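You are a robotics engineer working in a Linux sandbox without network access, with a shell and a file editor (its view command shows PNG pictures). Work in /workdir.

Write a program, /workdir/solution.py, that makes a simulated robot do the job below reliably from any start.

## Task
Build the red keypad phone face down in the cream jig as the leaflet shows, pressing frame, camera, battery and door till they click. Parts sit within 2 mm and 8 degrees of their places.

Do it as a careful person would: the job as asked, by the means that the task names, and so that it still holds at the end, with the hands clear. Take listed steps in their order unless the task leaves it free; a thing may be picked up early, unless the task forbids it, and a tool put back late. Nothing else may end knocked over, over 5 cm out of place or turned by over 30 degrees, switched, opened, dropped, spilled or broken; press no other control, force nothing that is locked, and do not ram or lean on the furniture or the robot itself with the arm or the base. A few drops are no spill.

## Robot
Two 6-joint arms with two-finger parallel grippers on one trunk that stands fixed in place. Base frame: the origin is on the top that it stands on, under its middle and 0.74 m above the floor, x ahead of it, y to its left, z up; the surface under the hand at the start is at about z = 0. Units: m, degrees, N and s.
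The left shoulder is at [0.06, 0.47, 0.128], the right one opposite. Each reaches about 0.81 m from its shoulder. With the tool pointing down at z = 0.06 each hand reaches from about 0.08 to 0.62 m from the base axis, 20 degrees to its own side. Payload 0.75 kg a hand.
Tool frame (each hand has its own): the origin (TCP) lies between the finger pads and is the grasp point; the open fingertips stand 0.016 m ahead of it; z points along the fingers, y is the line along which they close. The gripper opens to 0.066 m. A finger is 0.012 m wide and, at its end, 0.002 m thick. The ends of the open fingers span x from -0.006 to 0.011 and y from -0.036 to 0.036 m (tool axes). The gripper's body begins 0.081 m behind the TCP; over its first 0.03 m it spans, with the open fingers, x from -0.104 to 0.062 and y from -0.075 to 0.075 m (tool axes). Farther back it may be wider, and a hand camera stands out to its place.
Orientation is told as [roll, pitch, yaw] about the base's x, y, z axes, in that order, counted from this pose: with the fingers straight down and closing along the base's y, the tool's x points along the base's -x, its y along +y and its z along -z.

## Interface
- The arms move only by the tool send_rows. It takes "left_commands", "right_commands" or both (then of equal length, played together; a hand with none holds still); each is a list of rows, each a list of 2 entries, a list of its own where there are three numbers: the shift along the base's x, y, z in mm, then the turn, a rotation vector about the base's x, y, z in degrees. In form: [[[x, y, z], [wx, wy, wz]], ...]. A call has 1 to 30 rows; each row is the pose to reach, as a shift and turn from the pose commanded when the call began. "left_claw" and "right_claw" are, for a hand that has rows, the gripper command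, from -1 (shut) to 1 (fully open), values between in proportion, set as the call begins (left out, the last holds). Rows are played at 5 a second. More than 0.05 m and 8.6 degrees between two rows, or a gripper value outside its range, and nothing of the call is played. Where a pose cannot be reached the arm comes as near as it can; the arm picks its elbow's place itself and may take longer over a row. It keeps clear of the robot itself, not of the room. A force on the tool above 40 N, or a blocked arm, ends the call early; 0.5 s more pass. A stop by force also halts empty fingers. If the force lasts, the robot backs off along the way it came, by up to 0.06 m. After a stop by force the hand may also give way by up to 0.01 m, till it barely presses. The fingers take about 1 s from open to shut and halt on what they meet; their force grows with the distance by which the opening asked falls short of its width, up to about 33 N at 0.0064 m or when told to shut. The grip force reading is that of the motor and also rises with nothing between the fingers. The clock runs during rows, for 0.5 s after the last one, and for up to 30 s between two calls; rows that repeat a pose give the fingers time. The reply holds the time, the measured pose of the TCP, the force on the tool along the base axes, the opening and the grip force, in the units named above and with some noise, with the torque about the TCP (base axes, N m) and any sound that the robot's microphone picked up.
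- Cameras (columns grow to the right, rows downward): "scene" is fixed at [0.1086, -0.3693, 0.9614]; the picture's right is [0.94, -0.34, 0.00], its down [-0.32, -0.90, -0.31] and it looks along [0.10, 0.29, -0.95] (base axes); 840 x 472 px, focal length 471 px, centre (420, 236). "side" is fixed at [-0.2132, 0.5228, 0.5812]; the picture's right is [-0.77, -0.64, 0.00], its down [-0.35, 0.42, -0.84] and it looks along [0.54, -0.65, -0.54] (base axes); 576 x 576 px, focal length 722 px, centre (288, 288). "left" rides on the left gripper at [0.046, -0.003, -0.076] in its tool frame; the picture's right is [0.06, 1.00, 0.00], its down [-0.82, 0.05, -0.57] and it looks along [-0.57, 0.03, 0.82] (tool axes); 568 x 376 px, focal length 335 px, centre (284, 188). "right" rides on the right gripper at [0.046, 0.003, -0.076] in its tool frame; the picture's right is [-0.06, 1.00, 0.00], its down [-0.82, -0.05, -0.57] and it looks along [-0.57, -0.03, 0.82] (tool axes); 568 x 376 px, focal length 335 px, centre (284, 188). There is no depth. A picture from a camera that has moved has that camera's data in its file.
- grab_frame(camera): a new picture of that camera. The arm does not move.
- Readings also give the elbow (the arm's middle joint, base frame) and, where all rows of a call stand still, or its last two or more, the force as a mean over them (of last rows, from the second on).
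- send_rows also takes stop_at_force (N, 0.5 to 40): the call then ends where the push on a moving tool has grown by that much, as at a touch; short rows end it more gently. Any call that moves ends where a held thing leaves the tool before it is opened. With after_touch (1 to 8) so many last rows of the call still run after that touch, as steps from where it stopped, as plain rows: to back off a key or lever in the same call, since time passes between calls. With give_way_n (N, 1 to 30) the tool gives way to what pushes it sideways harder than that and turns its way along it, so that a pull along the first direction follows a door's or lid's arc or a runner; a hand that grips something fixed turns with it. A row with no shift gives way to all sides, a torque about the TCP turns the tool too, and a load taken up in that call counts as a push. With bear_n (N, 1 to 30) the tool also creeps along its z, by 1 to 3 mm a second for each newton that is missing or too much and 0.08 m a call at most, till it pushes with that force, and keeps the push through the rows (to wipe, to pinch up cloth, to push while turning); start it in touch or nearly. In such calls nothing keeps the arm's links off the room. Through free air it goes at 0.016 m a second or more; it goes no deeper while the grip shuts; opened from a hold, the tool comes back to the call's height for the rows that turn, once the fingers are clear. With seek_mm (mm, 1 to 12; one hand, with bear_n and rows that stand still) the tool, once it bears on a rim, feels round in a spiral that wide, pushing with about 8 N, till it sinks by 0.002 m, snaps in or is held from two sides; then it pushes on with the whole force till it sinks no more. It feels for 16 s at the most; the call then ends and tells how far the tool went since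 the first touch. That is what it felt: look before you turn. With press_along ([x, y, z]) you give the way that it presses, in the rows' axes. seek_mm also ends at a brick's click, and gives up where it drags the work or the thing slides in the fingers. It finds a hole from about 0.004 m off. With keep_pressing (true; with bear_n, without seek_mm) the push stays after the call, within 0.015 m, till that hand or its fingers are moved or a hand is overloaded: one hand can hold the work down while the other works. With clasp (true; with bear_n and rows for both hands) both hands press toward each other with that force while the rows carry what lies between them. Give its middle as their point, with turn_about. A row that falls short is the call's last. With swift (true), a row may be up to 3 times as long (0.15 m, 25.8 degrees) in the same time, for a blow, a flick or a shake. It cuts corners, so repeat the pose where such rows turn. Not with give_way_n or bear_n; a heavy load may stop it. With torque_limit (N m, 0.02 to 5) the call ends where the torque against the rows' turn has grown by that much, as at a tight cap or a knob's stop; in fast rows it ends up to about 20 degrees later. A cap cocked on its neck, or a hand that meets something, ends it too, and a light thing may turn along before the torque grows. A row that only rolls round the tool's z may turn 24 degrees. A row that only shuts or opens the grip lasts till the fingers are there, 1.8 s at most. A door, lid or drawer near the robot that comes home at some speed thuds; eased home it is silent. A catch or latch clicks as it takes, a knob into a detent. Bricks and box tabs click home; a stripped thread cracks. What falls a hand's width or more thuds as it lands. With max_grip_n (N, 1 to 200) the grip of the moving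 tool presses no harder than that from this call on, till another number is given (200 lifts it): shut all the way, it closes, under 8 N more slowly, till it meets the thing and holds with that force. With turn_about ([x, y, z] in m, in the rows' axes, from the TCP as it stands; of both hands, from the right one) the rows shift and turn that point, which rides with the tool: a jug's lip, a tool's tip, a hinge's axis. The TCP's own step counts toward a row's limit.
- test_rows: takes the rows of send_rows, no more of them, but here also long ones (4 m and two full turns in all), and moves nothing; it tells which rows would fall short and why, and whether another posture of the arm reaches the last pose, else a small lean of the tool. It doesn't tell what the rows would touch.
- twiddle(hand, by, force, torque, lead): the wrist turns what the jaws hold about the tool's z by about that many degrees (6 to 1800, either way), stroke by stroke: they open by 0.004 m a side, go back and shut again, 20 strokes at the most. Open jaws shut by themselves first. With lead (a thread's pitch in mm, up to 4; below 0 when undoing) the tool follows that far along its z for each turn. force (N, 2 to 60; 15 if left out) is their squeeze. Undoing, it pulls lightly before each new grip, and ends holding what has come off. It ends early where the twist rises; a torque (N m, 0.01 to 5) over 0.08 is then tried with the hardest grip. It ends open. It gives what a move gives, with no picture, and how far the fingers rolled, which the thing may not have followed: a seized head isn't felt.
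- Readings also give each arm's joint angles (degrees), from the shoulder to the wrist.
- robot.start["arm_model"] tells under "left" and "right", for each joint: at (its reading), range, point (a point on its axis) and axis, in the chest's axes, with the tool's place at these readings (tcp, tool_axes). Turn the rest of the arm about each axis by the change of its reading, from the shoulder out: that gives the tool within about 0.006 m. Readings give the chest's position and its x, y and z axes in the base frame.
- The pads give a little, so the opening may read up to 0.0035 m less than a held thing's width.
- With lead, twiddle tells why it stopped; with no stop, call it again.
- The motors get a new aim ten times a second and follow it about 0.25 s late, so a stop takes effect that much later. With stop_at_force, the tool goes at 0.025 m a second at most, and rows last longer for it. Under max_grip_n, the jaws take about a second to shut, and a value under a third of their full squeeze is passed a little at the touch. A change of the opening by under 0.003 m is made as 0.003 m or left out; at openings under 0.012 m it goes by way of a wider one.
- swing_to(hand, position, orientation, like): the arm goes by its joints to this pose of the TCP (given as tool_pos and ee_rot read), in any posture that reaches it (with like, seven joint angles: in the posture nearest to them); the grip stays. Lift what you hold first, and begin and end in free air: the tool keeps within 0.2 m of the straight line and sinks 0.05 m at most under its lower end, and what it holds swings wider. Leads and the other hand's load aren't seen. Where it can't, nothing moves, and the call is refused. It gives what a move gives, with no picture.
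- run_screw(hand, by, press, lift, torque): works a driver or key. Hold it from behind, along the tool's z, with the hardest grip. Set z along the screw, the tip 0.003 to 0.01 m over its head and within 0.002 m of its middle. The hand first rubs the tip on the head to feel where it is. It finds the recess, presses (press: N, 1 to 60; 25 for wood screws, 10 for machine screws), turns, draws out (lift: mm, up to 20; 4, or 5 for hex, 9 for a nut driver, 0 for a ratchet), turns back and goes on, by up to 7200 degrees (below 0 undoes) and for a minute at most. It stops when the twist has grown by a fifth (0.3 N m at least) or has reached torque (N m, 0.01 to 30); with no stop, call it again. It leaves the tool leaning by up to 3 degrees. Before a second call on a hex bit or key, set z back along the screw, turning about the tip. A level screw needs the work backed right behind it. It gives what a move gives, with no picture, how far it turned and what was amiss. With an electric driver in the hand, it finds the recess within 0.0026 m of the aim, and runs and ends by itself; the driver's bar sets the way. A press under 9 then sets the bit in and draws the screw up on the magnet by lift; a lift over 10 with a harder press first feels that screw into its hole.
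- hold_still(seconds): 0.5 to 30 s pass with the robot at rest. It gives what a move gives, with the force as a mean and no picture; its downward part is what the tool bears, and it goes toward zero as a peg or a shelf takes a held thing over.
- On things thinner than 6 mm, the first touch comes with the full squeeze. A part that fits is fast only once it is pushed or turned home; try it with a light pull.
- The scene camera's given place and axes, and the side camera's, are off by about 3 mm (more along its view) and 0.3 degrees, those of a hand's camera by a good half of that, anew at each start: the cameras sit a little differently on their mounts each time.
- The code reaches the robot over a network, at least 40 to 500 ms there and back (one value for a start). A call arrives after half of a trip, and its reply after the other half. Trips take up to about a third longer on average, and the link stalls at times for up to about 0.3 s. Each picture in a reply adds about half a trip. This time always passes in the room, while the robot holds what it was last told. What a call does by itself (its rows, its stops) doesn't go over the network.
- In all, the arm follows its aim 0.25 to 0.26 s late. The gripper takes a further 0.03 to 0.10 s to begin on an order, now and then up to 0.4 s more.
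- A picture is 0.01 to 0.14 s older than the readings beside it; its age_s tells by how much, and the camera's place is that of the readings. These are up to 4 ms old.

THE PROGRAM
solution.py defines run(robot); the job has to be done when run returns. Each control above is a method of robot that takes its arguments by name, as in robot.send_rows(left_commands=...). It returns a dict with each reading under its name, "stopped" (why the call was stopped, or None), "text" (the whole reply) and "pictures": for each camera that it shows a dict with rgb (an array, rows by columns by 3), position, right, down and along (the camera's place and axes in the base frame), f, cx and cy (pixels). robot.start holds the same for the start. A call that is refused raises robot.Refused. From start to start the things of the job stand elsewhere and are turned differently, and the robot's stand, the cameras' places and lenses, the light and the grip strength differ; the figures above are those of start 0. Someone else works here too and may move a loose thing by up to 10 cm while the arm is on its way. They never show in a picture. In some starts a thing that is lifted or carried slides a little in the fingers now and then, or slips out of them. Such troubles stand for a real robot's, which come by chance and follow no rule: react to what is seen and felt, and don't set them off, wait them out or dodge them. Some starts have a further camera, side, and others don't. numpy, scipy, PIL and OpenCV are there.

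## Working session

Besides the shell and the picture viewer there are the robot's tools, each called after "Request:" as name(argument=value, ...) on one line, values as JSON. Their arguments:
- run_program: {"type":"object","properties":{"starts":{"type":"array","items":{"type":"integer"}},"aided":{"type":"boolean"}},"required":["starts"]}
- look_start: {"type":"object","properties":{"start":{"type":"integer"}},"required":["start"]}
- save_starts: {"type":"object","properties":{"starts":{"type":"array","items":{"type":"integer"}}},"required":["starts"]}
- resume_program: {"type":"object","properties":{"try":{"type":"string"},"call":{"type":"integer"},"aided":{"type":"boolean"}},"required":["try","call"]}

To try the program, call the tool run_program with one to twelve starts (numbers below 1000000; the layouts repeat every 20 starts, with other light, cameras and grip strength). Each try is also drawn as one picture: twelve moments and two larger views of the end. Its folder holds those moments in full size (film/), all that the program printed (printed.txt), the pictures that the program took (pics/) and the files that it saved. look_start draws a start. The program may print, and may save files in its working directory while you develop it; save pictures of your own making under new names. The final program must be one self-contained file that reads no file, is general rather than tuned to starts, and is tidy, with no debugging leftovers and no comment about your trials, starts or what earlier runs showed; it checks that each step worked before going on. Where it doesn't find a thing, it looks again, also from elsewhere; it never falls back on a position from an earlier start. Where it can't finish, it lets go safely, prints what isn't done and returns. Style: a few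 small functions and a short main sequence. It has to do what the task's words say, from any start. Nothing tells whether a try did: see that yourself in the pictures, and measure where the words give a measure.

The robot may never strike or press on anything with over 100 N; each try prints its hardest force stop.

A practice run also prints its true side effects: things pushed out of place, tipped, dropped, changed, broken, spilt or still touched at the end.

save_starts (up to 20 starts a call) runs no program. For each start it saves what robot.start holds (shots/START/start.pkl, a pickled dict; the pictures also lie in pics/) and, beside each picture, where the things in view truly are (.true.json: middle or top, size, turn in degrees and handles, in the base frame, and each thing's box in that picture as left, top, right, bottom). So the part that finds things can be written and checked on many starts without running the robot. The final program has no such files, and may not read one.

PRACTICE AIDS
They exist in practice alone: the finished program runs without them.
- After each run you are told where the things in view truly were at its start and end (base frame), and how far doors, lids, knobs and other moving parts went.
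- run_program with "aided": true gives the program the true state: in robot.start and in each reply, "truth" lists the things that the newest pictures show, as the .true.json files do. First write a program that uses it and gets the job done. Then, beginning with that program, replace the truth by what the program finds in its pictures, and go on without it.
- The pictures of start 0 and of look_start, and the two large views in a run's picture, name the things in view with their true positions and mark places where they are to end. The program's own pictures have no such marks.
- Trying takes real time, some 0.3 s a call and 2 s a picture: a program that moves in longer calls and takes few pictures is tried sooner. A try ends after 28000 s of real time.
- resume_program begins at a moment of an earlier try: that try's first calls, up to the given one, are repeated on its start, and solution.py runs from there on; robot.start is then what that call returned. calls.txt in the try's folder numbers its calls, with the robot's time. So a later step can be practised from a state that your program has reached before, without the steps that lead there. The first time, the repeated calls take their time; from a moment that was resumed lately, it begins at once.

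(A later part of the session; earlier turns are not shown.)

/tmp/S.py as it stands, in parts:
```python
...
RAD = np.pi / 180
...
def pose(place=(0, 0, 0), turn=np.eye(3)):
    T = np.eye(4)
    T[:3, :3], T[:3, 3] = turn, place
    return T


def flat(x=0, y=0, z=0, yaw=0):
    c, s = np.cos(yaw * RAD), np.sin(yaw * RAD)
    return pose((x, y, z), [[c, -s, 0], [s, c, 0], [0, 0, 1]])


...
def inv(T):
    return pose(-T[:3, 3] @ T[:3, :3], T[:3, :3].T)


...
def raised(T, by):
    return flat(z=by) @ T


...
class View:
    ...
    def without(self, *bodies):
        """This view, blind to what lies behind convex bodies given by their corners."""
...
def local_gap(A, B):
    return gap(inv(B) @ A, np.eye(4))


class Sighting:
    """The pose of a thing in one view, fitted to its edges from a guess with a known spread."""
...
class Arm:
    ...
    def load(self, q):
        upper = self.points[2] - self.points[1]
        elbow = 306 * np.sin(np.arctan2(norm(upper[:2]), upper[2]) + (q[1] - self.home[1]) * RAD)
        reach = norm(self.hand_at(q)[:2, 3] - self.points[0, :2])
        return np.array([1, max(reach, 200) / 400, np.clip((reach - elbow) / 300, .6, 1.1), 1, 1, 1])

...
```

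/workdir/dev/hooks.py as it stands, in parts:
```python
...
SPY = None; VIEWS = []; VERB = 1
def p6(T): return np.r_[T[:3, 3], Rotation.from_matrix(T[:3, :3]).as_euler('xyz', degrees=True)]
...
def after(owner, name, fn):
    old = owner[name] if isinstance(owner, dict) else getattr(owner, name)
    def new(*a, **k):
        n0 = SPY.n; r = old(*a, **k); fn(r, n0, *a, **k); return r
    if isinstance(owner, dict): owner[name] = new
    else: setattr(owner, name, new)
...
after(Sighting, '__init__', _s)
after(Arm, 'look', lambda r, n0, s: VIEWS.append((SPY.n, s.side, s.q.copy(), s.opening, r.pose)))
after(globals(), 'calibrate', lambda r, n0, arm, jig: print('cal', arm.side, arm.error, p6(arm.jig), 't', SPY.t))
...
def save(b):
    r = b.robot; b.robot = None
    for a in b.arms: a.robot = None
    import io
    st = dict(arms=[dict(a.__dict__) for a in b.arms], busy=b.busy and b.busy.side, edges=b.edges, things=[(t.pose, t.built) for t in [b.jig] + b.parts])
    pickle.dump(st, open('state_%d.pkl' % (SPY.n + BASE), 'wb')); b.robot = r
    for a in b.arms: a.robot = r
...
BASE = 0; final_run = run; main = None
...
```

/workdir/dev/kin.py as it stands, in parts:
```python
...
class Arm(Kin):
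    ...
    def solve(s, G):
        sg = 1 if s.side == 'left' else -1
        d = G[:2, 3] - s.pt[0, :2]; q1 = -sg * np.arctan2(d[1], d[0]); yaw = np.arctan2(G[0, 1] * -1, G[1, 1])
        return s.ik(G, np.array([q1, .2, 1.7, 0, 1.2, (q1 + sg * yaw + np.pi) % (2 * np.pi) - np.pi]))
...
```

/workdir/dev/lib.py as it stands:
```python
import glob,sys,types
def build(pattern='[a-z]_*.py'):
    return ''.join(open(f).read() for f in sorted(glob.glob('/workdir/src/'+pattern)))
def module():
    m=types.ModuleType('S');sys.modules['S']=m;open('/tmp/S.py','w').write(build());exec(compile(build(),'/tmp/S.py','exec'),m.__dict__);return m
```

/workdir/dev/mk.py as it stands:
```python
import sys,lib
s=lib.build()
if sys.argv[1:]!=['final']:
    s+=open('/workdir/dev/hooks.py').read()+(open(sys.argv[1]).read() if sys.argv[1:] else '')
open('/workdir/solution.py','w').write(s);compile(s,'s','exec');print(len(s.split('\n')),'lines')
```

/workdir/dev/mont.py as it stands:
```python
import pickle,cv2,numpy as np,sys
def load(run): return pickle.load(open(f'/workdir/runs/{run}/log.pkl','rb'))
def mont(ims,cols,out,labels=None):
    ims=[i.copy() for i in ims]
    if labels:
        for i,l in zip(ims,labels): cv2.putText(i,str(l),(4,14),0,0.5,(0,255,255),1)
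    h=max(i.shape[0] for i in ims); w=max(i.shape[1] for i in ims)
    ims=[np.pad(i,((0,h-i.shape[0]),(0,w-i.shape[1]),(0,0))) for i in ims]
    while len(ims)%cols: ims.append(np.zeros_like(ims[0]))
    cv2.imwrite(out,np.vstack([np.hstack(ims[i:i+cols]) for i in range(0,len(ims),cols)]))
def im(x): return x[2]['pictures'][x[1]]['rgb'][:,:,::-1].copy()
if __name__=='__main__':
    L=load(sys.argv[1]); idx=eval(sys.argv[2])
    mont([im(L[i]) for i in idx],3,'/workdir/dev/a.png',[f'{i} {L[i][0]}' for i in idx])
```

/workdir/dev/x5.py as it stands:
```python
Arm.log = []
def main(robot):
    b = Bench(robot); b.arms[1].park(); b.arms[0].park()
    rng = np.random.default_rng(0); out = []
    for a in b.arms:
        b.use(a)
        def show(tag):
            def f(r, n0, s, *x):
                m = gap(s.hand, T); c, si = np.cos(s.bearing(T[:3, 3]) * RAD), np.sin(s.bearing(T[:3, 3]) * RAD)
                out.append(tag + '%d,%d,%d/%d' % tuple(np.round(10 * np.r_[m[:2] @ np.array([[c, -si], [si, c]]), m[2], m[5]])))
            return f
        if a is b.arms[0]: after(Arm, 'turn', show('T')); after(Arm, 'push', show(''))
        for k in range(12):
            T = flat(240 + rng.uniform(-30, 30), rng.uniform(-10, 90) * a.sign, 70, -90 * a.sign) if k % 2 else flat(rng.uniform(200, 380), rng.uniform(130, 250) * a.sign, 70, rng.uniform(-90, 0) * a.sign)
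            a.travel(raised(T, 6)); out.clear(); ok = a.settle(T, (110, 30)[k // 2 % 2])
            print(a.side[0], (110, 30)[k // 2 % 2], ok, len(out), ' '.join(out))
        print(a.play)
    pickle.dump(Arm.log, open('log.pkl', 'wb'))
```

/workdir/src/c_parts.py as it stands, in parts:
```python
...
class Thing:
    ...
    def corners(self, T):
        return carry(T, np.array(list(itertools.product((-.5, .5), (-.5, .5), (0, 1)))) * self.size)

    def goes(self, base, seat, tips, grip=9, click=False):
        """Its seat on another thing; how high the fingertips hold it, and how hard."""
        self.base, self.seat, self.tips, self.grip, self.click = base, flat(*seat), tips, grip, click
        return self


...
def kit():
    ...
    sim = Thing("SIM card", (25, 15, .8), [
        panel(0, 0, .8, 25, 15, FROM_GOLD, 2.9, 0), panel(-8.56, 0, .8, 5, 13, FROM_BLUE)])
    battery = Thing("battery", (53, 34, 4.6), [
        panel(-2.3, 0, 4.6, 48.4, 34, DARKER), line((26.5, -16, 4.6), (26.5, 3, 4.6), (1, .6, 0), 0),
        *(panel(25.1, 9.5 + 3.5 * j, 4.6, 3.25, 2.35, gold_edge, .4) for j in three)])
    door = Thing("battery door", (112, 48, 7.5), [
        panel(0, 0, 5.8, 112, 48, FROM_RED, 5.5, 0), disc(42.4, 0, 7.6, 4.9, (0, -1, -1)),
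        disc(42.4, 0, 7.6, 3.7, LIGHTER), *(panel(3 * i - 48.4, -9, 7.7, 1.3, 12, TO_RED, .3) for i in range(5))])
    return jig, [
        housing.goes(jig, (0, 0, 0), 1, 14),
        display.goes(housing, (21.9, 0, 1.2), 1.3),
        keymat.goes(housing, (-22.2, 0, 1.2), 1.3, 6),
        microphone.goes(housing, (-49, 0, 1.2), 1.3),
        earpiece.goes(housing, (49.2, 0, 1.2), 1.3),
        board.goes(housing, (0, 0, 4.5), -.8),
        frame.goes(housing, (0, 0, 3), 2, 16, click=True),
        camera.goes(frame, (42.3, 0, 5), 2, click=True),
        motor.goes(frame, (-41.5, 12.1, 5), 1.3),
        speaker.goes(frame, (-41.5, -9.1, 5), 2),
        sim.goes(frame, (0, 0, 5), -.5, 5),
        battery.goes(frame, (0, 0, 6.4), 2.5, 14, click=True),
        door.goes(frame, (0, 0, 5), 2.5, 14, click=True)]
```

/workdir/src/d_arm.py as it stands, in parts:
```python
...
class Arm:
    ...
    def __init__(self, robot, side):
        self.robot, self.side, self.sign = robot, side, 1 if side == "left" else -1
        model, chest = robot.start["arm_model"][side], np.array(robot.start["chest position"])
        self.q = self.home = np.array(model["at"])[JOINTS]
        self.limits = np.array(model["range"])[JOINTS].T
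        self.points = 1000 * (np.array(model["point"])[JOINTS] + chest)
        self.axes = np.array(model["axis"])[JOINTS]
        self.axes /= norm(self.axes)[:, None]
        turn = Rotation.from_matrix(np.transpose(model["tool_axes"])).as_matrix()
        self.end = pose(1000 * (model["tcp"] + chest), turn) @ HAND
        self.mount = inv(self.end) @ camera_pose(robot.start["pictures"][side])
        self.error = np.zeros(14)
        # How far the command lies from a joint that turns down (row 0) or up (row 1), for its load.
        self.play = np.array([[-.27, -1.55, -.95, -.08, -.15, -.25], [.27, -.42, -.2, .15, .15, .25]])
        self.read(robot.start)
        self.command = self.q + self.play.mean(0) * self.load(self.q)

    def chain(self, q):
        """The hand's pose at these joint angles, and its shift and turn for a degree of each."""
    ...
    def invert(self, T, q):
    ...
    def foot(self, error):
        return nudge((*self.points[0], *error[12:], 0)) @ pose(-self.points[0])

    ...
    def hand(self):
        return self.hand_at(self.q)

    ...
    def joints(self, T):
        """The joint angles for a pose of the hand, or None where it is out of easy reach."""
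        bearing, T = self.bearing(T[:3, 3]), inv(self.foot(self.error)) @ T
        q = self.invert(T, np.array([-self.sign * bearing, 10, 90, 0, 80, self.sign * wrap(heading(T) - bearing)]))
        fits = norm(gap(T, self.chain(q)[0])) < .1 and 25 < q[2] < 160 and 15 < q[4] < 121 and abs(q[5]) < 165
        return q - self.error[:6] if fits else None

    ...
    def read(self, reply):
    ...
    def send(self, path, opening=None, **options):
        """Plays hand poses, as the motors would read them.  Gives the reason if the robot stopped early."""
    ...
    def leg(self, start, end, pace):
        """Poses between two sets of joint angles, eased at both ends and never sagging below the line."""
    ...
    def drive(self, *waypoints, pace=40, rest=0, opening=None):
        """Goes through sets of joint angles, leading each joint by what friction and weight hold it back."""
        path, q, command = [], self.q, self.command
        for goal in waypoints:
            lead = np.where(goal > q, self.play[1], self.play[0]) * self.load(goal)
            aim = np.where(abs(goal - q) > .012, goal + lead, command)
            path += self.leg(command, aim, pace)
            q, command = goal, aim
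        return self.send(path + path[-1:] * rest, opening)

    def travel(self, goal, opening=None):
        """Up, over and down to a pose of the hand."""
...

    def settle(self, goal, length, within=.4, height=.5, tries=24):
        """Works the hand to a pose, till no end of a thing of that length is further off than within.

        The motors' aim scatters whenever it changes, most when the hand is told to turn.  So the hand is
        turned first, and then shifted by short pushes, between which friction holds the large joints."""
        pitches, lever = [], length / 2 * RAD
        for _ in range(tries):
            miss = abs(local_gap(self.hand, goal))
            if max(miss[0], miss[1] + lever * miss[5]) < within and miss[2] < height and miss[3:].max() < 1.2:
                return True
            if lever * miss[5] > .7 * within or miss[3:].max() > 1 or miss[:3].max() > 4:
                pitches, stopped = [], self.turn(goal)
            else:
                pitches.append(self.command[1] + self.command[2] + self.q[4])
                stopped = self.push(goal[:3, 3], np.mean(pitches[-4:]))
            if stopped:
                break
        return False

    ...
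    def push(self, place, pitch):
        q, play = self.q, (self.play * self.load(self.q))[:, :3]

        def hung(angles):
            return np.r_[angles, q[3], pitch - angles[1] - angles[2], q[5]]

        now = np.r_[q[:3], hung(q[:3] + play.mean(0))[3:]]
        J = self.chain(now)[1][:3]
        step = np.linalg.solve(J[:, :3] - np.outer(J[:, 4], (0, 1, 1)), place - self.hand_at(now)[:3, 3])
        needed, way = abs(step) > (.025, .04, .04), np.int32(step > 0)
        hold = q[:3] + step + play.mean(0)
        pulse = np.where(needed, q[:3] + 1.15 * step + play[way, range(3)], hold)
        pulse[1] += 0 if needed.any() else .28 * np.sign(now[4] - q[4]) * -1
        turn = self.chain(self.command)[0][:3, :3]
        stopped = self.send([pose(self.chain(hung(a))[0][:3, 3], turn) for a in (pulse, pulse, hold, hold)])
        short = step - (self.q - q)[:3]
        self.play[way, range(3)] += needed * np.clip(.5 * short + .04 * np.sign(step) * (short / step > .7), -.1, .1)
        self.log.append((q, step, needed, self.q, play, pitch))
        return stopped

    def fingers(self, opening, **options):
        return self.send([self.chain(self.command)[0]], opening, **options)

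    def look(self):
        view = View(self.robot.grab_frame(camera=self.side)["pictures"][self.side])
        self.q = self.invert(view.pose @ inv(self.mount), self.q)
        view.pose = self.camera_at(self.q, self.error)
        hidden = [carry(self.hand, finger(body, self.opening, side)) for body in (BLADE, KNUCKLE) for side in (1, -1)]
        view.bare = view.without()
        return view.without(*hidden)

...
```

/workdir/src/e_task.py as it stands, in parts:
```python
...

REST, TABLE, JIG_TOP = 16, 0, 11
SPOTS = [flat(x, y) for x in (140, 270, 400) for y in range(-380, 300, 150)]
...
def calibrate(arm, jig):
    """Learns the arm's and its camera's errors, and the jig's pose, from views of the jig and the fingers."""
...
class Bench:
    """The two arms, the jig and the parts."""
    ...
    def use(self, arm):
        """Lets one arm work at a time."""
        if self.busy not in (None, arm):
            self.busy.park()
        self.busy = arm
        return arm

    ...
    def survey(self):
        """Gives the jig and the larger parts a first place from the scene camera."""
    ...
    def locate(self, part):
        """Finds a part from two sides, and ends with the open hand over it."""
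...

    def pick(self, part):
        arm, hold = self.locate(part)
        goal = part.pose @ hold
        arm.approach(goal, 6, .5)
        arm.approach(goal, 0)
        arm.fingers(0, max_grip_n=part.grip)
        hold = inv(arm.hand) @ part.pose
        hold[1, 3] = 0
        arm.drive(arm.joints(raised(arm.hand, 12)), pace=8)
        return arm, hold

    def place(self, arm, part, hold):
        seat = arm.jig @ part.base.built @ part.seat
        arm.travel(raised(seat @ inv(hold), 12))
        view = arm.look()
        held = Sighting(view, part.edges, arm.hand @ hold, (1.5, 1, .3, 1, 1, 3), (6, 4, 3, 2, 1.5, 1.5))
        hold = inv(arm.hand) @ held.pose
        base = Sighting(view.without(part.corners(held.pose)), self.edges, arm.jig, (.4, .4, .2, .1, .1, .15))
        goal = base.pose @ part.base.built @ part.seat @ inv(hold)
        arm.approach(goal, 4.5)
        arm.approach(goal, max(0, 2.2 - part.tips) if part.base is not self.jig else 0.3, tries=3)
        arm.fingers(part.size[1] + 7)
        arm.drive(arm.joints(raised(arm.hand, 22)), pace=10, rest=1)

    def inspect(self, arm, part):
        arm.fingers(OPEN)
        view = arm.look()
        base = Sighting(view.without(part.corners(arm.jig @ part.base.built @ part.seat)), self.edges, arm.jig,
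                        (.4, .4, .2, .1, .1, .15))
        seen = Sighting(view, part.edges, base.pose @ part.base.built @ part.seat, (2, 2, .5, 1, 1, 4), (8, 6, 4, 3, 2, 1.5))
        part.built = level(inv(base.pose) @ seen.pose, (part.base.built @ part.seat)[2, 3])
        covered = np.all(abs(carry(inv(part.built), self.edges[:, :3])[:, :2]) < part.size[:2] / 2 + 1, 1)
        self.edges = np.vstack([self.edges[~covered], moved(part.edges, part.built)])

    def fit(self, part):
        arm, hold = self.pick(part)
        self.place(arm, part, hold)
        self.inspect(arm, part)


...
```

```bash
cd /workdir/dev; cat > p2.py <<'EOF'
from off import *
L=pickle.load(open('/workdir/runs/019_start0/log.pkl','rb'))
rows=[]
for i,(q,step,need,q2,play,pitch) in enumerate(L):
    way=np.int32(step>0);hold=q[:3]+step+play.mean(0);pulse=np.where(need,q[:3]+1.15*step+play[way,range(3)],hold)
    ps=(pulse-hold)[1:].sum();new=(i==0 or abs(L[i-1][3]-q).max()>1e-6)
    rows.append((new,ps,q2[4]+hold[1]+hold[2],*step,*(q2-q)[:5],*need))
    if i<75: print('*' if new else ' ','step',step,need*1,'moved',(q2-q)[:5],'psum %.2f'%ps,'pitch %.2f used %.2f'%(rows[-1][2]%10,pitch%10))
R=np.array(rows,float);g=np.cumsum(R[:,0]);res=R[:,2]-np.array([R[g==k,2].mean() for k in g]);big=np.array([(g==k).sum()>3 for k in g])
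for lo,hi in ((-9,-.8),(-.8,-.3),(-.3,.3),(.3,.8),(.8,9)):
    m=big&(R[:,1]>lo)&(R[:,1]<hi);print(lo,hi,m.sum(),'%.3f %.3f'%(res[m].mean(),res[m].std()))
for j in range(3):
    m=R[:,11+j]>0;e=(R[:,6+j]-R[:,3+j])*np.sign(R[:,3+j]);print(j,'pulsed',m.sum(),'%.3f %.3f'%(e[m].mean(),e[m].std()),'idle sd %.3f'%R[~m,6+j].std())
EOF
python p2.py
```

```text
* step [ 0.07  0.21 -0.01] [1 1 0] moved [ 0.03  0.07 -0.02 -0.04  0.07] psum 0.60 pitch 8.60 used 8.54
  step [0.05 0.14 0.01] [1 1 0] moved [-0.01  0.05  0.03 -0.02 -0.27] psum 0.62 pitch 8.37 used 8.57
  step [0.07 0.03 0.06] [1 0 1] moved [ 0.14  0.04 -0.01  0.03  0.15] psum 0.35 pitch 8.56 used 8.51
  step [-0.08 -0.02  0.09] [1 0 1] moved [-0.03  0.01  0.22 -0.02 -0.21] psum 0.39 pitch 8.40 used 8.52
  step [-0.03 -0.03 -0.12] [1 0 1] moved [ 0.01 -0.03  0.03 -0.    0.35] psum -0.36 pitch 8.72 used 8.48
  step [-0.04  0.04 -0.21] [1 1 1] moved [ 0.02  0.09 -0.15 -0.03 -0.14] psum 0.20 pitch 8.52 used 8.51
  step [-0.04 -0.01 -0.11] [1 0 1] moved [-0.06 -0.02 -0.02  0.    0.26] psum -0.42 pitch 8.73 used 8.54
  step [ 0.02  0.06 -0.17] [0 1 1] moved [-0.02  0.03 -0.11  0.01 -0.19] psum 0.15 pitch 8.49 used 8.59
  step [ 0.04  0.06 -0.1 ] [1 1 1] moved [ 0.07  0.07 -0.2  -0.02  0.06] psum 0.15 pitch 8.53 used 8.62
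  step [-0.03 -0.05  0.15] [1 1 1] moved [-0.03  0.    0.06 -0.    0.07] psum -0.16 pitch 8.63 used 8.58
  step [ 0.01 -0.02  0.05] [0 0 1] moved [ 0.02 -0.01 -0.01 -0.03 -0.08] psum 0.46 pitch 8.54 used 8.61
* step [-0.   -0.02  0.09] [0 0 1] moved [-0.   -0.01  0.12 -0.01 -0.22] psum 0.50 pitch 8.31 used 8.53
  step [ 0.01 -0.08  0.07] [0 1 1] moved [-0.   -0.18  0.06 -0.    0.13] psum -0.16 pitch 8.46 used 8.42
  step [0.01 0.09 0.04] [0 1 0] moved [-0.01  0.05 -0.01  0.   -0.39] psum 0.63 pitch 8.11 used 8.42
  step [ 0.02 -0.02  0.13] [0 0 1] moved [0.   0.03 0.03 0.01 0.11] psum 0.51 pitch 8.24 used 8.34
  step [ 0.01 -0.14  0.22] [0 1 1] moved [-0.02 -0.11  0.32  0.01  0.04] psum -0.09 pitch 8.36 used 8.25
  step [ 0.02 -0.02 -0.12] [0 0 1] moved [ 0.01 -0.04 -0.13  0.01  0.17] psum -0.52 pitch 8.50 used 8.25
  step [0.   0.02 0.01] [0 0 0] moved [-0.05  0.03 -0.03 -0.01 -0.23] psum 0.00 pitch 8.27 used 8.25
  step [0.05 0.   0.01] [1 0 0] moved [ 0.01 -0.   -0.01  0.    0.  ] psum 0.00 pitch 8.26 used 8.27
* step [-0.12  0.12  0.13] [1 1 1] moved [-0.23  0.19  0.11 -0.02 -0.17] psum 1.22 pitch 8.22 used 8.35
  step [ 0.11 -0.13  0.09] [1 1 1] moved [ 0.26  0.03 -0.   -0.06  0.43] psum -0.15 pitch 8.66 used 8.26
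* step [-0.12  0.01 -0.09] [1 0 1] moved [-0.19 -0.04 -0.06 -0.02 -0.08] psum -0.56 pitch 8.38 used 8.46
  step [ 0.08  0.03 -0.01] [1 0 0] moved [ 0.04 -0.01  0.02 -0.07  0.01] psum 0.00 pitch 8.38 used 8.42
  step [ 0.07  0.03 -0.01] [1 0 0] moved [ 0.12 -0.01 -0.02 -0.01  0.01] psum 0.00 pitch 8.40 used 8.40
  step [-0.05  0.04  0.02] [1 1 0] moved [-0.02  0.09  0.03 -0.01  0.06] psum 0.72 pitch 8.46 used 8.40
  step [-0.03 -0.04 -0.02] [1 1 0] moved [ 0.   -0.05 -0.03  0.    0.11] psum -0.70 pitch 8.56 used 8.39
  step [-0.03  0.03 -0.03] [1 0 0] moved [ 0.    0.01 -0.05  0.   -0.01] psum 0.00 pitch 8.55 used 8.43
* step [ 0.05  0.32 -0.16] [1 1 1] moved [-0.04  0.42 -0.27 -0.03  0.09] psum 0.13 pitch 8.54 used 8.42
  step [ 0.1  -0.07  0.06] [1 1 1] moved [ 0.07 -0.19  0.17  0.02  0.09] psum -0.11 pitch 8.61 used 8.47
  step [ 0.01  0.14 -0.14] [0 1 1] moved [ 0.01  0.04 -0.16 -0.01  0.04] psum 0.10 pitch 8.65 used 8.52
  step [0.01 0.1  0.02] [0 1 0] moved [-0.02  0.11 -0.04 -0.01 -0.03] psum 0.65 pitch 8.64 used 8.55
* step [-0.16  0.32  0.32] [1 1 1] moved [-0.42  0.36  0.37 -0.03 -0.14] psum 1.27 pitch 8.33 used 8.48
  step [ 0.28 -0.08  0.02] [1 1 0] moved [ 0.32 -0.17  0.03  0.03  0.14] psum -0.67 pitch 8.48 used 8.40
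  step [-0.06  0.09 -0.01] [1 1 0] moved [-0.04  0.05 -0.05 -0.02 -0.36] psum 0.64 pitch 8.15 used 8.42
  step [-0.01 -0.01  0.12] [0 0 1] moved [-0.01 -0.03  0.24 -0.    0.03] psum 0.51 pitch 8.21 used 8.35
* step [0.13 0.14 0.13] [1 1 1] moved [ 0.23  0.3  -0.03  0.01  0.17] psum 1.18 pitch 8.45 used 8.20
  step [-0.1  -0.11  0.08] [1 1 1] moved [-0.09 -0.02 -0.03 -0.01  0.13] psum -0.11 pitch 8.56 used 8.28
  step [-0.   -0.04  0.02] [0 0 0] moved [-0.   -0.03  0.02  0.02 -0.22] psum 0.00 pitch 8.30 used 8.36
* step [-0.05  0.37 -0.18] [1 1 1] moved [ 0.01  0.24 -0.15  0.   -0.04] psum 0.13 pitch 8.60 used 8.76
  step [-0.06  0.1   0.01] [1 1 0] moved [-0.06  0.07  0.04 -0.01 -0.25] psum 0.71 pitch 8.39 used 8.74
  step [ 0.01 -0.03  0.06] [0 0 1] moved [-0.    0.    0.08  0.03  0.01] psum 0.57 pitch 8.44 used 8.66
  step [ 0.   -0.05  0.02] [0 1 0] moved [-0.02 -0.13 -0.04 -0.02  0.25] psum -0.71 pitch 8.70 used 8.63
  step [0.03 0.07 0.08] [1 1 1] moved [ 0.02  0.08  0.31  0.01 -0.38] psum 1.26 pitch 8.35 used 8.63
  step [ 0.01 -0.02 -0.21] [0 0 1] moved [-0.01  0.02 -0.37 -0.    0.38] psum -0.54 pitch 8.70 used 8.56
* step [-0.14  0.38 -0.09] [1 1 1] moved [-0.25  0.    0.02  0.03 -0.  ] psum 0.05 pitch 9.15 used 9.18
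  step [ 0.09  0.38 -0.12] [1 1 1] moved [ 0.    0.17 -0.01 -0.03 -0.17] psum 0.04 pitch 8.97 used 9.17
  step [ 0.11  0.18 -0.06] [1 1 1] moved [ 0.16  0.12 -0.02  0.04 -0.07] psum 0.02 pitch 8.90 used 9.12
  step [-0.08  0.02 -0.  ] [1 0 0] moved [-0.21 -0.01 -0.01 -0.    0.01] psum 0.00 pitch 8.91 used 9.07
  step [ 0.14 -0.01  0.05] [1 0 1] moved [ 0.05  0.    0.24  0.03 -0.2 ] psum 0.54 pitch 8.72 used 9.00
  step [ 0.07 -0.06 -0.13] [1 1 1] moved [ 0.02 -0.05 -0.1   0.03  0.36] psum -1.06 pitch 9.05 used 8.89
  step [ 0.03  0.   -0.05] [1 0 1] moved [ 0.09 -0.04 -0.   -0.01 -0.02] psum -0.50 pitch 9.02 used 8.91
  step [-0.05  0.08 -0.09] [1 1 1] moved [-0.17  0.   -0.09  0.01  0.05] psum 0.01 pitch 9.04 used 8.93
  step [ 0.12  0.08 -0.  ] [1 1 0] moved [ 0.1   0.02  0.    0.01 -0.32] psum 0.58 pitch 8.74 used 8.96
  step [0.01 0.05 0.01] [0 1 0] moved [ 0.02  0.1  -0.   -0.01  0.11] psum 0.60 pitch 8.88 used 8.97
* step [0.08 0.33 0.05] [1 1 1] moved [ 0.03  0.75  0.24 -0.03 -0.52] psum 1.57 pitch 8.71 used 8.75
* step [ 0.01 -0.18  0.3 ] [0 1 1] moved [-0.01 -0.29  0.37 -0.01  0.2 ] psum -0.33 pitch 8.46 used 8.25
  step [ 0.02  0.16 -0.16] [0 1 1] moved [-0.01  0.51 -0.5   0.03 -0.14] psum 0.33 pitch 8.31 used 8.34
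  step [ 0.02 -0.34  0.32] [0 1 1] moved [ 0.01 -0.33  0.22 -0.01  0.16] psum -0.33 pitch 8.45 used 8.34
* step [ 0.03  0.12 -0.05] [1 1 1] moved [ 0.03  0.08 -0.04  0.03 -0.2 ] psum 0.15 pitch 8.47 used 8.69
  step [-0.02 -0.02  0.07] [0 0 1] moved [ 0.   -0.   -0.02  0.    0.  ] psum 0.48 pitch 8.50 used 8.59
  step [-0.03 -0.06  0.15] [1 1 1] moved [ 0.01 -0.02  0.01 -0.02  0.02] psum -0.10 pitch 8.57 used 8.56
  step [-0.02 -0.07  0.17] [0 1 1] moved [ 0.05 -0.05  0.22  0.01 -0.02] psum -0.06 pitch 8.59 used 8.56
  step [-0.08 -0.03 -0.03] [1 0 0] moved [-0.01  0.01 -0.02 -0.   -0.01] psum 0.00 pitch 8.58 used 8.53
  step [-0.07 -0.03 -0.03] [1 0 0] moved [-0.05 -0.02  0.01  0.02  0.02] psum 0.00 pitch 8.59 used 8.55
  step [-0.03  0.01 -0.06] [1 0 1] moved [-0.04 -0.04 -0.   -0.01 -0.09] psum -0.54 pitch 8.50 used 8.57
* step [-0.21  0.04  0.61] [1 1 1] moved [-0.37  0.27  0.7   0.01 -0.02] psum 1.52 pitch 8.18 used 8.10
  step [ 0.16 -0.2  -0.14] [1 1 1] moved [ 0.31 -0.23 -0.29 -0.02  0.41] psum -1.37 pitch 8.51 used 8.08
  step [-0.14  0.07  0.09] [1 1 1] moved [-0.09  0.25  0.02  0.   -0.29] psum 1.31 pitch 8.23 used 8.17
  step [-0.04 -0.18  0.06] [1 1 1] moved [-0.03 -0.01  0.02  0.03  0.18] psum -0.13 pitch 8.39 used 8.17
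  step [-0.03 -0.12 -0.04] [1 1 0] moved [-0.03 -0.03 -0.06 -0.03  0.17] psum -0.76 pitch 8.51 used 8.21
  step [ 0.01  0.01 -0.14] [0 0 1] moved [-0.    0.   -0.44  0.01  0.08] psum -0.63 pitch 8.48 used 8.31
  step [ 0.01 -0.    0.33] [0 0 1] moved [ 0.02 -0.07  0.52 -0.01 -0.32] psum 0.61 pitch 8.21 used 8.33
  step [-0.    0.11 -0.25] [0 1 1] moved [-0.01  0.01 -0.06  0.02  0.15] psum 0.26 pitch 8.29 used 8.34
  step [-0.01  0.09 -0.18] [0 1 1] moved [ 0.01  0.1  -0.34 -0.03 -0.07] psum 0.27 pitch 8.24 used 8.33
  step [ 0.   -0.07  0.25] [0 1 1] moved [ 0.   -0.11  0.16  0.02  0.08] psum -0.29 pitch 8.38 used 8.28
-9 -0.8 6 0.086 0.111
-0.8 -0.3 30 0.124 0.107
-0.3 0.3 47 0.005 0.088
0.3 0.8 42 -0.074 0.091
0.8 9 9 -0.150 0.081
0 pulsed 97 0.012 0.071 idle sd 0.016
1 pulsed 93 0.006 0.111 idle sd 0.023
2 pulsed 117 0.011 0.109 idle sd 0.024
```

```bash
cd /workdir; python - <<'EOF'
s=open('src/d_arm.py').read()
old=s[s.index("    def settle("):s.index("    def fingers(")]
new='''    def settle(self, goal, length, within=.4, height=.6, tries=24):
        """Works the hand to a pose, till no end of a thing of that length is further off than within.

        The motors' aim scatters whenever it changes, most when the hand is told to turn.  So the hand is
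        turned first, and then shifted by short pushes, between which friction holds the joints."""
        lever = length / 2 * RAD
        for _ in range(tries):
            miss = abs(local_gap(self.hand, goal))
            if max(miss[0], miss[1] + lever * miss[5]) < within and miss[2] < height and miss[3:].max() < 1.2:
                return True
            rough = not self.pitches or lever * miss[5] > .8 * within or miss[3:].max() > 1 or miss[:3].max() > 5
            if self.turn(goal) if rough else self.push(goal[:3, 3], within - lever * miss[5], height):
                break
        return False

    def turn(self, goal):
        aim = self.invert(inv(self.foot(self.error)) @ goal, self.q + self.error[:6]) - self.error[:6]
        play = self.play * self.load(aim)
        hold = aim + play.mean(0)
        lead = np.where(abs(aim - self.q) > .25, aim + np.where(aim > self.q, play[1], play[0]), hold)
        lead[5] = aim[5] + np.sign(aim - self.q)[5] * .7
        stopped = self.send(self.leg(self.command, lead, 8) + [self.chain(hold)[0]] * 4)
        self.pitches = [hold[1] + hold[2] + self.q[4]]
        return stopped

    def push(self, place, within, height):
        """One push toward a place, with the hand's commanded turn, and so its pitch, kept as it is."""
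        q, play, pitch = self.q, (self.play * self.load(self.q))[:, :3], np.mean(self.pitches[-4:])
        J, miss = self.chain(q)[1][:3], place - self.hand[:3, 3]
        slack = pitch - q[4] - np.sum((q[:3] + play.mean(0))[1:])
        waist, wrist = np.linalg.solve(J[:2, [0, 4]], miss[:2])
        if abs(miss[2]) < .8 * height and abs(slack - wrist) < .35:
            step, share = np.array([waist, 0, 0]), np.array([0, .6, .4])
            hold = q[:3] + step + play.mean(0) + share * (slack - wrist)
            pulse = hold - share * .2 * np.sign(wrist) * (abs(wrist) * 3.8 > .6 * within)
        else:
            step = np.linalg.solve(J[:, :3] - np.outer(J[:, 4], (0, 1, 1)), miss - slack * J[:, 4])
            hold = q[:3] + step + play.mean(0)
            pulse = hold - (0, 0, .25 * np.sign(step[1]))
        needed, way = abs(step) > (.09 * within, .03, .1), np.int32(step > 0)
        pulse = np.where(needed, q[:3] + step + play[way, range(3)], pulse)
        turn = self.chain(self.command)[0][:3, :3]
        stopped = self.send([pose(self.chain(np.r_[a, q[3], pitch - a[1] - a[2], q[5]])[0][:3, 3], turn)
                             for a in (pulse, pulse, hold, hold)])
        short = step - (self.q - q)[:3]
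        stuck = abs(short) > .75 * abs(step) + 0 * (short * step > 0)
        self.play[way, range(3)] += needed * np.clip(.35 * short + .04 * np.sign(short) * (short * step > .75 * step ** 2), -.08, .08)
        self.pitches = kept + [hold[1] + hold[2] + self.q[4] + .12 * np.tanh(2.5 * np.sum((pulse - hold)[1:]))]
        self.log.append((q, step, needed, self.q, play, pitch, wrist, slack, pulse, hold))
        return stopped

'''
new=new.replace("        stuck = abs(short) > .75 * abs(step) + 0 * (short * step > 0)\n","").replace("        turn = self.chain(self.command)[0][:3, :3]\n","        turn, kept = self.chain(self.command)[0][:3, :3], self.pitches\n")
s=s.replace(old,new)
s=s.replace("[[-.27, -1.55, -.95, -.08, -.15, -.25], [.27, -.42, -.2, .15, .15, .25]]","[[-.34, -1.62, -1.1, -.1, -.15, -.25], [.34, -.36, -.12, .1, .15, .25]]")
s=s.replace("        path, q, command = [], self.q, self.command\n","        path, q, command, self.pitches = [], self.q, self.command, []\n")
s=s.replace("        self.error = np.zeros(14)\n","        self.error, self.pitches = np.zeros(14), []\n")
open('src/d_arm.py','w').write(s)
EOF
cd dev; python mk.py x5.py
```

```text
860 lines
```

Request:
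run_program(starts=[0])

```text
start 0: the program ran to its end; ended at 257 s after 154 calls; force stops 0; side effects: none; picture: runs/020_start0/film.png
truly, at the start (base frame, m): front housing middle [0.211, 0.177, 0.02], turned -85.0 degrees; rubber keymat middle [0.286, 0.221, 0.018], turned -85.0 degrees; display module middle [0.292, 0.145, 0.018], turned -85.0 degrees; earpiece middle [0.202, -0.135, 0.018], turned -71.0 degrees; microphone middle [0.218, -0.182, 0.018], turned -71.0 degrees; keypad circuit board middle [0.368, 0.191, 0.017], turned -85.0 degrees; loudspeaker middle [0.272, -0.111, 0.018], turned -71.0 degrees; vibration motor middle [0.29, -0.163, 0.018], turned -71.0 degrees; sim card middle [0.306, -0.211, 0.016], turned -71.0 degrees; middle frame middle [0.235, -0.363, 0.005], turned 177.0 degrees; camera module middle [0.234, -0.23, 0.019], turned -71.0 degrees; keypad battery middle [0.362, -0.133, 0.019], turned -71.0 degrees; battery door middle [0.39, 0.03, 0.004], turned 2.0 degrees; housing parts rest middle [0.291, 0.184, 0.008], turned -85.0 degrees; small parts rest middle [0.296, -0.156, 0.008], turned -71.0 degrees; keypad phone leaflet middle [0.609, -0.037, 0.133], turned -88.0 degrees
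truly, at the end (base frame, m): front housing middle [0.211, 0.177, 0.02], turned -85.0 degrees; rubber keymat middle [0.286, 0.221, 0.018], turned -85.0 degrees; display module middle [0.292, 0.145, 0.018], turned -85.0 degrees; earpiece middle [0.202, -0.135, 0.018], turned -71.0 degrees; microphone middle [0.218, -0.182, 0.018], turned -71.0 degrees; keypad circuit board middle [0.368, 0.191, 0.017], turned -85.0 degrees; loudspeaker middle [0.272, -0.111, 0.018], turned -71.0 degrees; vibration motor middle [0.29, -0.163, 0.018], turned -71.0 degrees; sim card middle [0.306, -0.211, 0.016], turned -71.0 degrees; middle frame middle [0.235, -0.363, 0.005], turned 177.0 degrees; camera module middle [0.234, -0.23, 0.019], turned -71.0 degrees; keypad battery middle [0.362, -0.133, 0.019], turned -71.0 degrees; battery door middle [0.39, 0.03, 0.004], turned 2.0 degrees; charge indicator middle [0.235, 0.365, 0.014], turned -90.0 degrees; small parts rest middle [0.296, -0.156, 0.008], turned -71.0 degrees; torch module middle [0.29, 0.365, 0.014], turned -90.0 degrees
l 110 True 6 T17,7,25/4 T12,8,21/-2 5,1,7/-1 11,1,7/-1 8,1,-3/-1 -1,1,-2/-1
l 110 True 4 T6,-7,26/3 3,-3,-7/2 -5,-1,1/2 2,0,2/2
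l 30 True 5 T7,-5,20/-1 5,-5,1/-1 1,8,2/-2 2,7,3/-1 1,-1,4/-1
l 30 True 3 T11,-7,2/-4 -1,-5,3/-4 -1,3,5/-3
l 110 True 3 T12,17,39/3 14,-7,2/-1 2,2,-1/-3
l 110 True 6 T2,1,8/4 T3,3,8/-1 7,-4,5/1 -5,3,6/0 4,-1,1/1 -4,0,1/1
l 30 True 2 T4,3,17/3 3,1,0/3
l 30 True 4 T10,-15,20/-6 4,-1,-8/-4 -12,0,-4/-4 0,1,-3/-4
l 110 True 10 T-15,-5,17/-2 -8,4,-4/-2 1,-3,-7/0 9,7,3/-2 -5,0,2/0 7,1,5/0 14,0,2/0 -5,0,4/0 7,2,4/0 1,2,5/1
l 110 True 6 T12,-4,10/-4 T11,-4,9/2 2,5,8/1 0,5,3/3 0,-4,4/2 -1,-2,4/1
l 30 True 2 T-2,5,9/-1 -1,-4,5/0
l 30 True 6 T-14,-2,-7/0 -2,-4,-16/0 0,5,9/-1 3,-2,-7/1 0,-4,-2/1 -1,-3,-1/-1
[[-0.35 -1.61 -1.3  -0.1  -0.15 -0.25]
 [ 0.42 -0.22  0.04  0.1   0.15  0.25]]
r 110 True 3 T10,1,20/1 6,2,3/1 0,2,4/1
r 110 True 5 T10,-5,24/1 17,-4,14/-2 16,-2,-7/-2 -5,0,-7/-1 -2,0,-5/-1
r 30 True 3 T7,-9,16/1 12,10,3/-1 -1,-1,5/1
r 30 True 3 T-3,4,13/2 -4,-5,-1/2 -2,-5,0/1
r 110 True 6 T1,6,20/2 11,-2,22/2 14,-2,11/-1 -1,1,-14/-1 -7,0,8/-1 4,1,1/-1
r 110 True 9 T22,-6,31/0 3,-7,-12/0 -2,-6,-10/-1 2,10,-10/0 -6,1,12/2 1,3,-3/2 -4,2,-1/2 -1,2,0/2 1,2,1/2
r 30 True 5 T2,-9,15/-6 2,7,-7/-2 -9,-11,5/1 5,7,5/-2 3,-1,-1/1
r 30 True 6 T-2,-1,18/0 10,-1,16/0 1,0,11/0 6,-1,6/0 11,-1,-2/0 -2,-1,-2/0
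r 110 True 7 T3,-13,-2/-3 T5,-14,-1/1 -11,-7,-1/1 3,7,3/0 -2,-7,1/2 5,1,4/0 1,1,5/0
r 110 True 14 T15,3,18/1 5,3,17/3 8,3,-7/3 0,1,13/3 14,-7,7/3 2,16,1/1 0,2,2/3 2,2,3/3 -1,-1,10/3 3,1,-9/1 -6,0,-5/1 -8,0,0/1 7,1,1/1 1,0,2/1
r 30 True 4 T4,1,15/2 7,1,9/3 6,0,2/3 1,1,4/3
r 30 True 2 T19,1,22/-1 1,1,5/-1
[[-0.49 -1.62 -1.13 -0.1  -0.15 -0.25]
 [ 0.33 -0.3  -0.01  0.1   0.15  0.25]]
calls 154 sim 257.1 real 188 cpu 2
```

```bash
cd /workdir; tail -3 runs/011_start0/calls.txt; ls runs/011_start0; ls pics | head; python - <<'EOF'
s=open('src/d_arm.py').read()
s=s.replace("        self.log.append((q, step, needed, self.q, play, pitch, wrist, slack, pulse, hold))\n","")
open('src/d_arm.py','w').write(s)
s=open('src/e_task.py').read()
s=s.replace("16, 0, 11","16, 0, 12")
old=s[s.index("    def pick("):s.index("    def inspect(")]
new='''    def pick(self, part):
        arm, hold = self.locate(part)
        arm.settle(part.pose @ hold, part.size[0], .8, .35)
        arm.fingers(0, max_grip_n=part.grip)
        hold = inv(arm.hand) @ part.pose
        hold[1, 3] = 0
        arm.drive(arm.joints(raised(arm.hand, 12)), pace=8)
        return arm, hold

    def aim(self, arm, part, hold):
        """From one picture: how the part sits in the hand, and where its seat is."""
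        view = arm.look()
        held = Sighting(view, part.edges, arm.hand @ hold, (1.5, 1, .3, 1, 1, 3), (6, 4, 3, 2, 1.5, 1.5))
        base = Sighting(view.without(part.corners(held.pose)), self.edges, arm.jig, (.4, .4, .2, .1, .1, .15))
        return inv(arm.hand) @ held.pose, base.pose @ part.base.built @ part.seat

    def place(self, arm, part, hold):
        seat = arm.jig @ part.base.built @ part.seat
        arm.travel(raised(seat @ inv(hold), part.rim + 8))
        hold, seat = self.aim(arm, part, hold)
        arm.settle(raised(seat @ inv(hold), part.rim + 3), part.size[0], 1, 1.2)
        for _ in range(3):
            arm.settle(raised(seat @ inv(hold), part.rim), part.size[0], .35)
            hold, seat = self.aim(arm, part, hold)
            if arm.off(seat @ inv(hold), part.size[0]) < .5:
                break
        arm.fingers(part.size[1] + 7)
        arm.drive(arm.joints(raised(arm.hand, 22)), pace=10, rest=1)

'''
open('src/e_task.py','w').write(s.replace(old,new))
s=open('src/d_arm.py').read()
s=s.replace('''    def settle(''','''    def off(self, goal, length):
        """How far the ends of a thing of that length in the hand lie beside where they should."""
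        miss = abs(local_gap(self.hand, goal))
        return max(miss[0], miss[1] + length / 2 * RAD * miss[5])

    def settle(''').replace("if max(miss[0], miss[1] + lever * miss[5]) < within and","if self.off(goal, length) < within and")
open('src/d_arm.py','w').write(s)
s=open('src/c_parts.py').read()
old=s[s.index("    return jig, ["):]
new='''    return jig, [
        housing.goes(jig, (0, 0, 0), 3, 1, 14),
        display.goes(housing, (21.9, 0, 1.2), 2.3, 1.3),
        keymat.goes(housing, (-22.2, 0, 1.2), 2.3, 1.3, 6),
        microphone.goes(housing, (-49, 0, 1.2), 2.3, 1.3),
        earpiece.goes(housing, (49.2, 0, 1.2), 2.3, 1.3),
        board.goes(housing, (0, 0, 4.5), 3, -.8),
        frame.goes(housing, (0, 0, 3), 4.5, 2, 16, click=True),
        camera.goes(frame, (42.3, 0, 5), 3, 2, click=True),
        motor.goes(frame, (-41.5, 12.1, 5), 2.5, 1.3),
        speaker.goes(frame, (-41.5, -9.1, 5), 2.5, 2),
        sim.goes(frame, (0, 0, 5), 2.5, -.5, 5),
        battery.goes(frame, (0, 0, 6.4), 3, 2.5, 14, click=True),
        door.goes(frame, (0, 0, 5), 4, 2.5, 14, click=True)]
'''
s=s.replace(old,new).replace("def goes(self, base, seat, tips,","def goes(self, base, seat, rim, tips,").replace("self.base, self.seat, self.tips, self.grip, self.click = base, flat(*seat), tips, grip, click","self.base, self.seat, self.rim, self.tips, self.grip, self.click = base, flat(*seat), rim, tips, grip, click")
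open('src/c_parts.py','w').write(s)
s=open('dev/hooks.py').read()
s=s.replace("after(Arm, 'look'","after(Arm, 'settle', lambda r, n0, s, goal, *a, **k: VERB and print('   settle %s %d calls' % (r, SPY.n - n0), local_gap(s.hand, goal)))\nafter(Bench, 'aim', lambda r, n0, s, arm, p, hold: VERB and print('   aim #%d' % (SPY.n + BASE), 'hold', p6(r[0]), 'part on seat', local_gap(arm.hand @ r[0], r[1])))\nafter(Arm, 'look'")
open('dev/hooks.py','w').write(s)
EOF
cd dev; cat > x2.py <<'EOF'
VERB = 1
def main(robot):
    global VERB
    b = Bench(robot); b.survey()
    for arm in b.arms[::-1]: calibrate(b.use(arm), b.jig)
    save(b); VERB = 2
    for p in b.parts[:6]: b.fit(p)
EOF
python mk.py x2.py
```

```text
141 217.1 s send_rows
142 218.2 s send_rows
143 218.3 s grab_frame
calls.pkl
calls.txt
film
film.png
pics
printed.txt
solution.py
state_112.pkl
state_143.pkl
state_49.pkl
state_82.pkl
views.pkl
860 lines
```

Request:
run_program(starts=[0], aided=true)

```text
start 0: the program ran to its end; ended at 421 s after 275 calls; force stops 0; side effects: none; picture: runs/021_start0/film.png
truly, at the start (base frame, m): front housing middle [0.211, 0.177, 0.02], turned -85.0 degrees; rubber keymat middle [0.286, 0.221, 0.018], turned -85.0 degrees; display module middle [0.292, 0.145, 0.018], turned -85.0 degrees; earpiece middle [0.202, -0.135, 0.018], turned -71.0 degrees; microphone middle [0.218, -0.182, 0.018], turned -71.0 degrees; keypad circuit board middle [0.368, 0.191, 0.017], turned -85.0 degrees; loudspeaker middle [0.272, -0.111, 0.018], turned -71.0 degrees; vibration motor middle [0.29, -0.163, 0.018], turned -71.0 degrees; sim card middle [0.306, -0.211, 0.016], turned -71.0 degrees; middle frame middle [0.235, -0.363, 0.005], turned 177.0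 degrees; camera module middle [0.234, -0.23, 0.019], turned -71.0 degrees; keypad battery middle [0.362, -0.133, 0.019], turned -71.0 degrees; battery door middle [0.39, 0.03, 0.004], turned 2.0 degrees; housing parts rest middle [0.291, 0.184, 0.008], turned -85.0 degrees; small parts rest middle [0.296, -0.156, 0.008], turned -71.0 degrees; keypad phone leaflet middle [0.609, -0.037, 0.133], turned -88.0 degrees
truly, at the end (base frame, m): front housing middle [0.216, 0.182, 0.02], turned -77.0 degrees; rubber keymat middle [0.26, 0.032, 0.014], turned -91.0 degrees; display module middle [0.258, -0.009, 0.014], turned -92.0 degrees; earpiece middle [0.202, -0.135, 0.018], turned -71.0 degrees; microphone middle [0.261, 0.058, 0.014], turned -92.0 degrees; keypad circuit board middle [0.259, 0.01, 0.017], turned -92.0 degrees; loudspeaker middle [0.272, -0.111, 0.018], turned -71.0 degrees; vibration motor middle [0.29, -0.163, 0.018], turned -71.0 degrees; sim card middle [0.306, -0.211, 0.016], turned -71.0 degrees; middle frame middle [0.241, -0.363, 0.005], turned 177.0 degrees; camera module middle [0.234, -0.23, 0.019], turned -71.0 degrees; keypad battery middle [0.362, -0.133, 0.019], turned -71.0 degrees; battery door middle [0.39, 0.03, 0.004], turned 2.0 degrees; small parts rest middle [0.296, -0.156, 0.008], turned -71.0 degrees; housing parts rest middle [0.291, 0.184, 0.008], turned -85.0 degrees; keypad phone leaflet middle [0.609, -0.037, 0.133], turned -88.0 degrees

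     sight n30 score 0.06 shown 0.07 [-0.44 -0.    0.01 -0.01 -0.   -0.12]
     sight n800 score 0.67 shown 0.32 [ 0.12 -0.1  -0.01  0.02 -0.15 -0.04]
   aim #211 hold [ -1.12  -0.01  -2.67  -0.25  -0.26 178.93] part on seat [-0.59  0.2   2.34 -0.12  0.01 -0.12]
   settle True 20 calls [-0.23 -0.15  0.27  0.11  0.    0.24]
     sight n30 score 0.12 shown 0.07 [ 0.17  0.   -0.   -0.07  0.   -1.54]
     sight n800 score 0.69 shown 0.31 [-0.19  0.01  0.05  0.   -0.12 -0.05]
   aim #232 hold [ -1.29  -0.    -2.67  -0.32  -0.27 177.39] part on seat [ 0.51  0.42  2.64 -0.21 -0.06 -1.24]
   settle True 8 calls [-0.34 -0.01 -0.05  0.25  0.14  0.07]
     sight n30 score 0.06 shown 0.07 [-0.12  0.    0.   -0.   -0.   -0.03]
     sight n800 score 0.71 shown 0.31 [-0.16 -0.09  0.05  0.03 -0.14 -0.06]
   aim #241 hold [ -1.17  -0.01  -2.67  -0.32  -0.27 177.36] part on seat [ 0.12  0.55  2.32 -0.31 -0.19  0.09]
     sight n800 score 0.61 shown 0.99 [ 0.1   0.18 -0.18 -0.02 -0.01 -0.03]
     sight n30 score 0.07 shown 1.00 [ 0.7  -0.57 -0.02  0.   -0.   -0.13]
FIT #245 t378 earpiece [ 0.7  -0.57 -0.13] true [ 202. -135.   16.   19.  -71.]
     sight n312 score 0.29 shown 0.87 [-0.45 -1.18  0.99  0.03  0.2  -0.12]
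     sight n312 score 0.87 shown 0.74 [-0.56 -0.61  0.51 -0.9  -0.16 -0.46]
     sight n312 score 0.95 shown 0.78 [ 0.05  0.25 -0.08 -0.23  0.26 -1.44]
 located #251 circuit board left [366.32 190.98  16.39 -85.1 ] true [368. 191.  16.  19. -85.] hold [0. 0.]
   settle True 3 calls [0.56 0.03 0.01 0.09 0.11 0.16]
 picked #256 width 42.1 force 9.0 hold [ 0.08  0.    0.76  0.13 -0.23  0.06]
     sight n312 score 0.91 shown 0.72 [-0.05  0.06 -0.39 -0.01  0.23  0.1 ]
     sight n830 score 0.99 shown 0.12 [-0.01  0.01  0.1   0.04  0.02 -0.02]
   aim #258 hold [0.03 0.06 0.37 0.12 0.01 0.16] part on seat [ 0.96 -1.92 10.5   0.03  0.34 -0.01]
   settle True 3 calls [ 0.15  0.   -0.46 -0.01 -0.01 -0.06]
   settle True 9 calls [ 0.08  0.13 -0.36  0.   -0.11 -0.02]
     sight n312 score 0.92 shown 0.72 [-0.05 -0.01  0.04 -0.05 -0.08 -0.03]
     sight n830 score 0.88 shown 0.19 [0.17 0.29 0.1  0.04 0.01 0.01]
   aim #271 hold [-0.02  0.06  0.41  0.07 -0.07  0.13] part on seat [-0.13  0.06  2.75  0.04 -0.17 -0.12]
     sight n830 score 0.66 shown 0.34 [0.21 0.41 0.15 0.02 0.03 0.  ]
     sight n312 score 0.93 shown 0.78 [-0.05  0.03 -1.26 -0.03  0.03 -0.08]
FIT #275 t421 circuit board [-0.05  0.03 -0.08] true [259.  10.  15.  18. -92.]
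calls 275 sim 421.0 real 361 cpu 17
```

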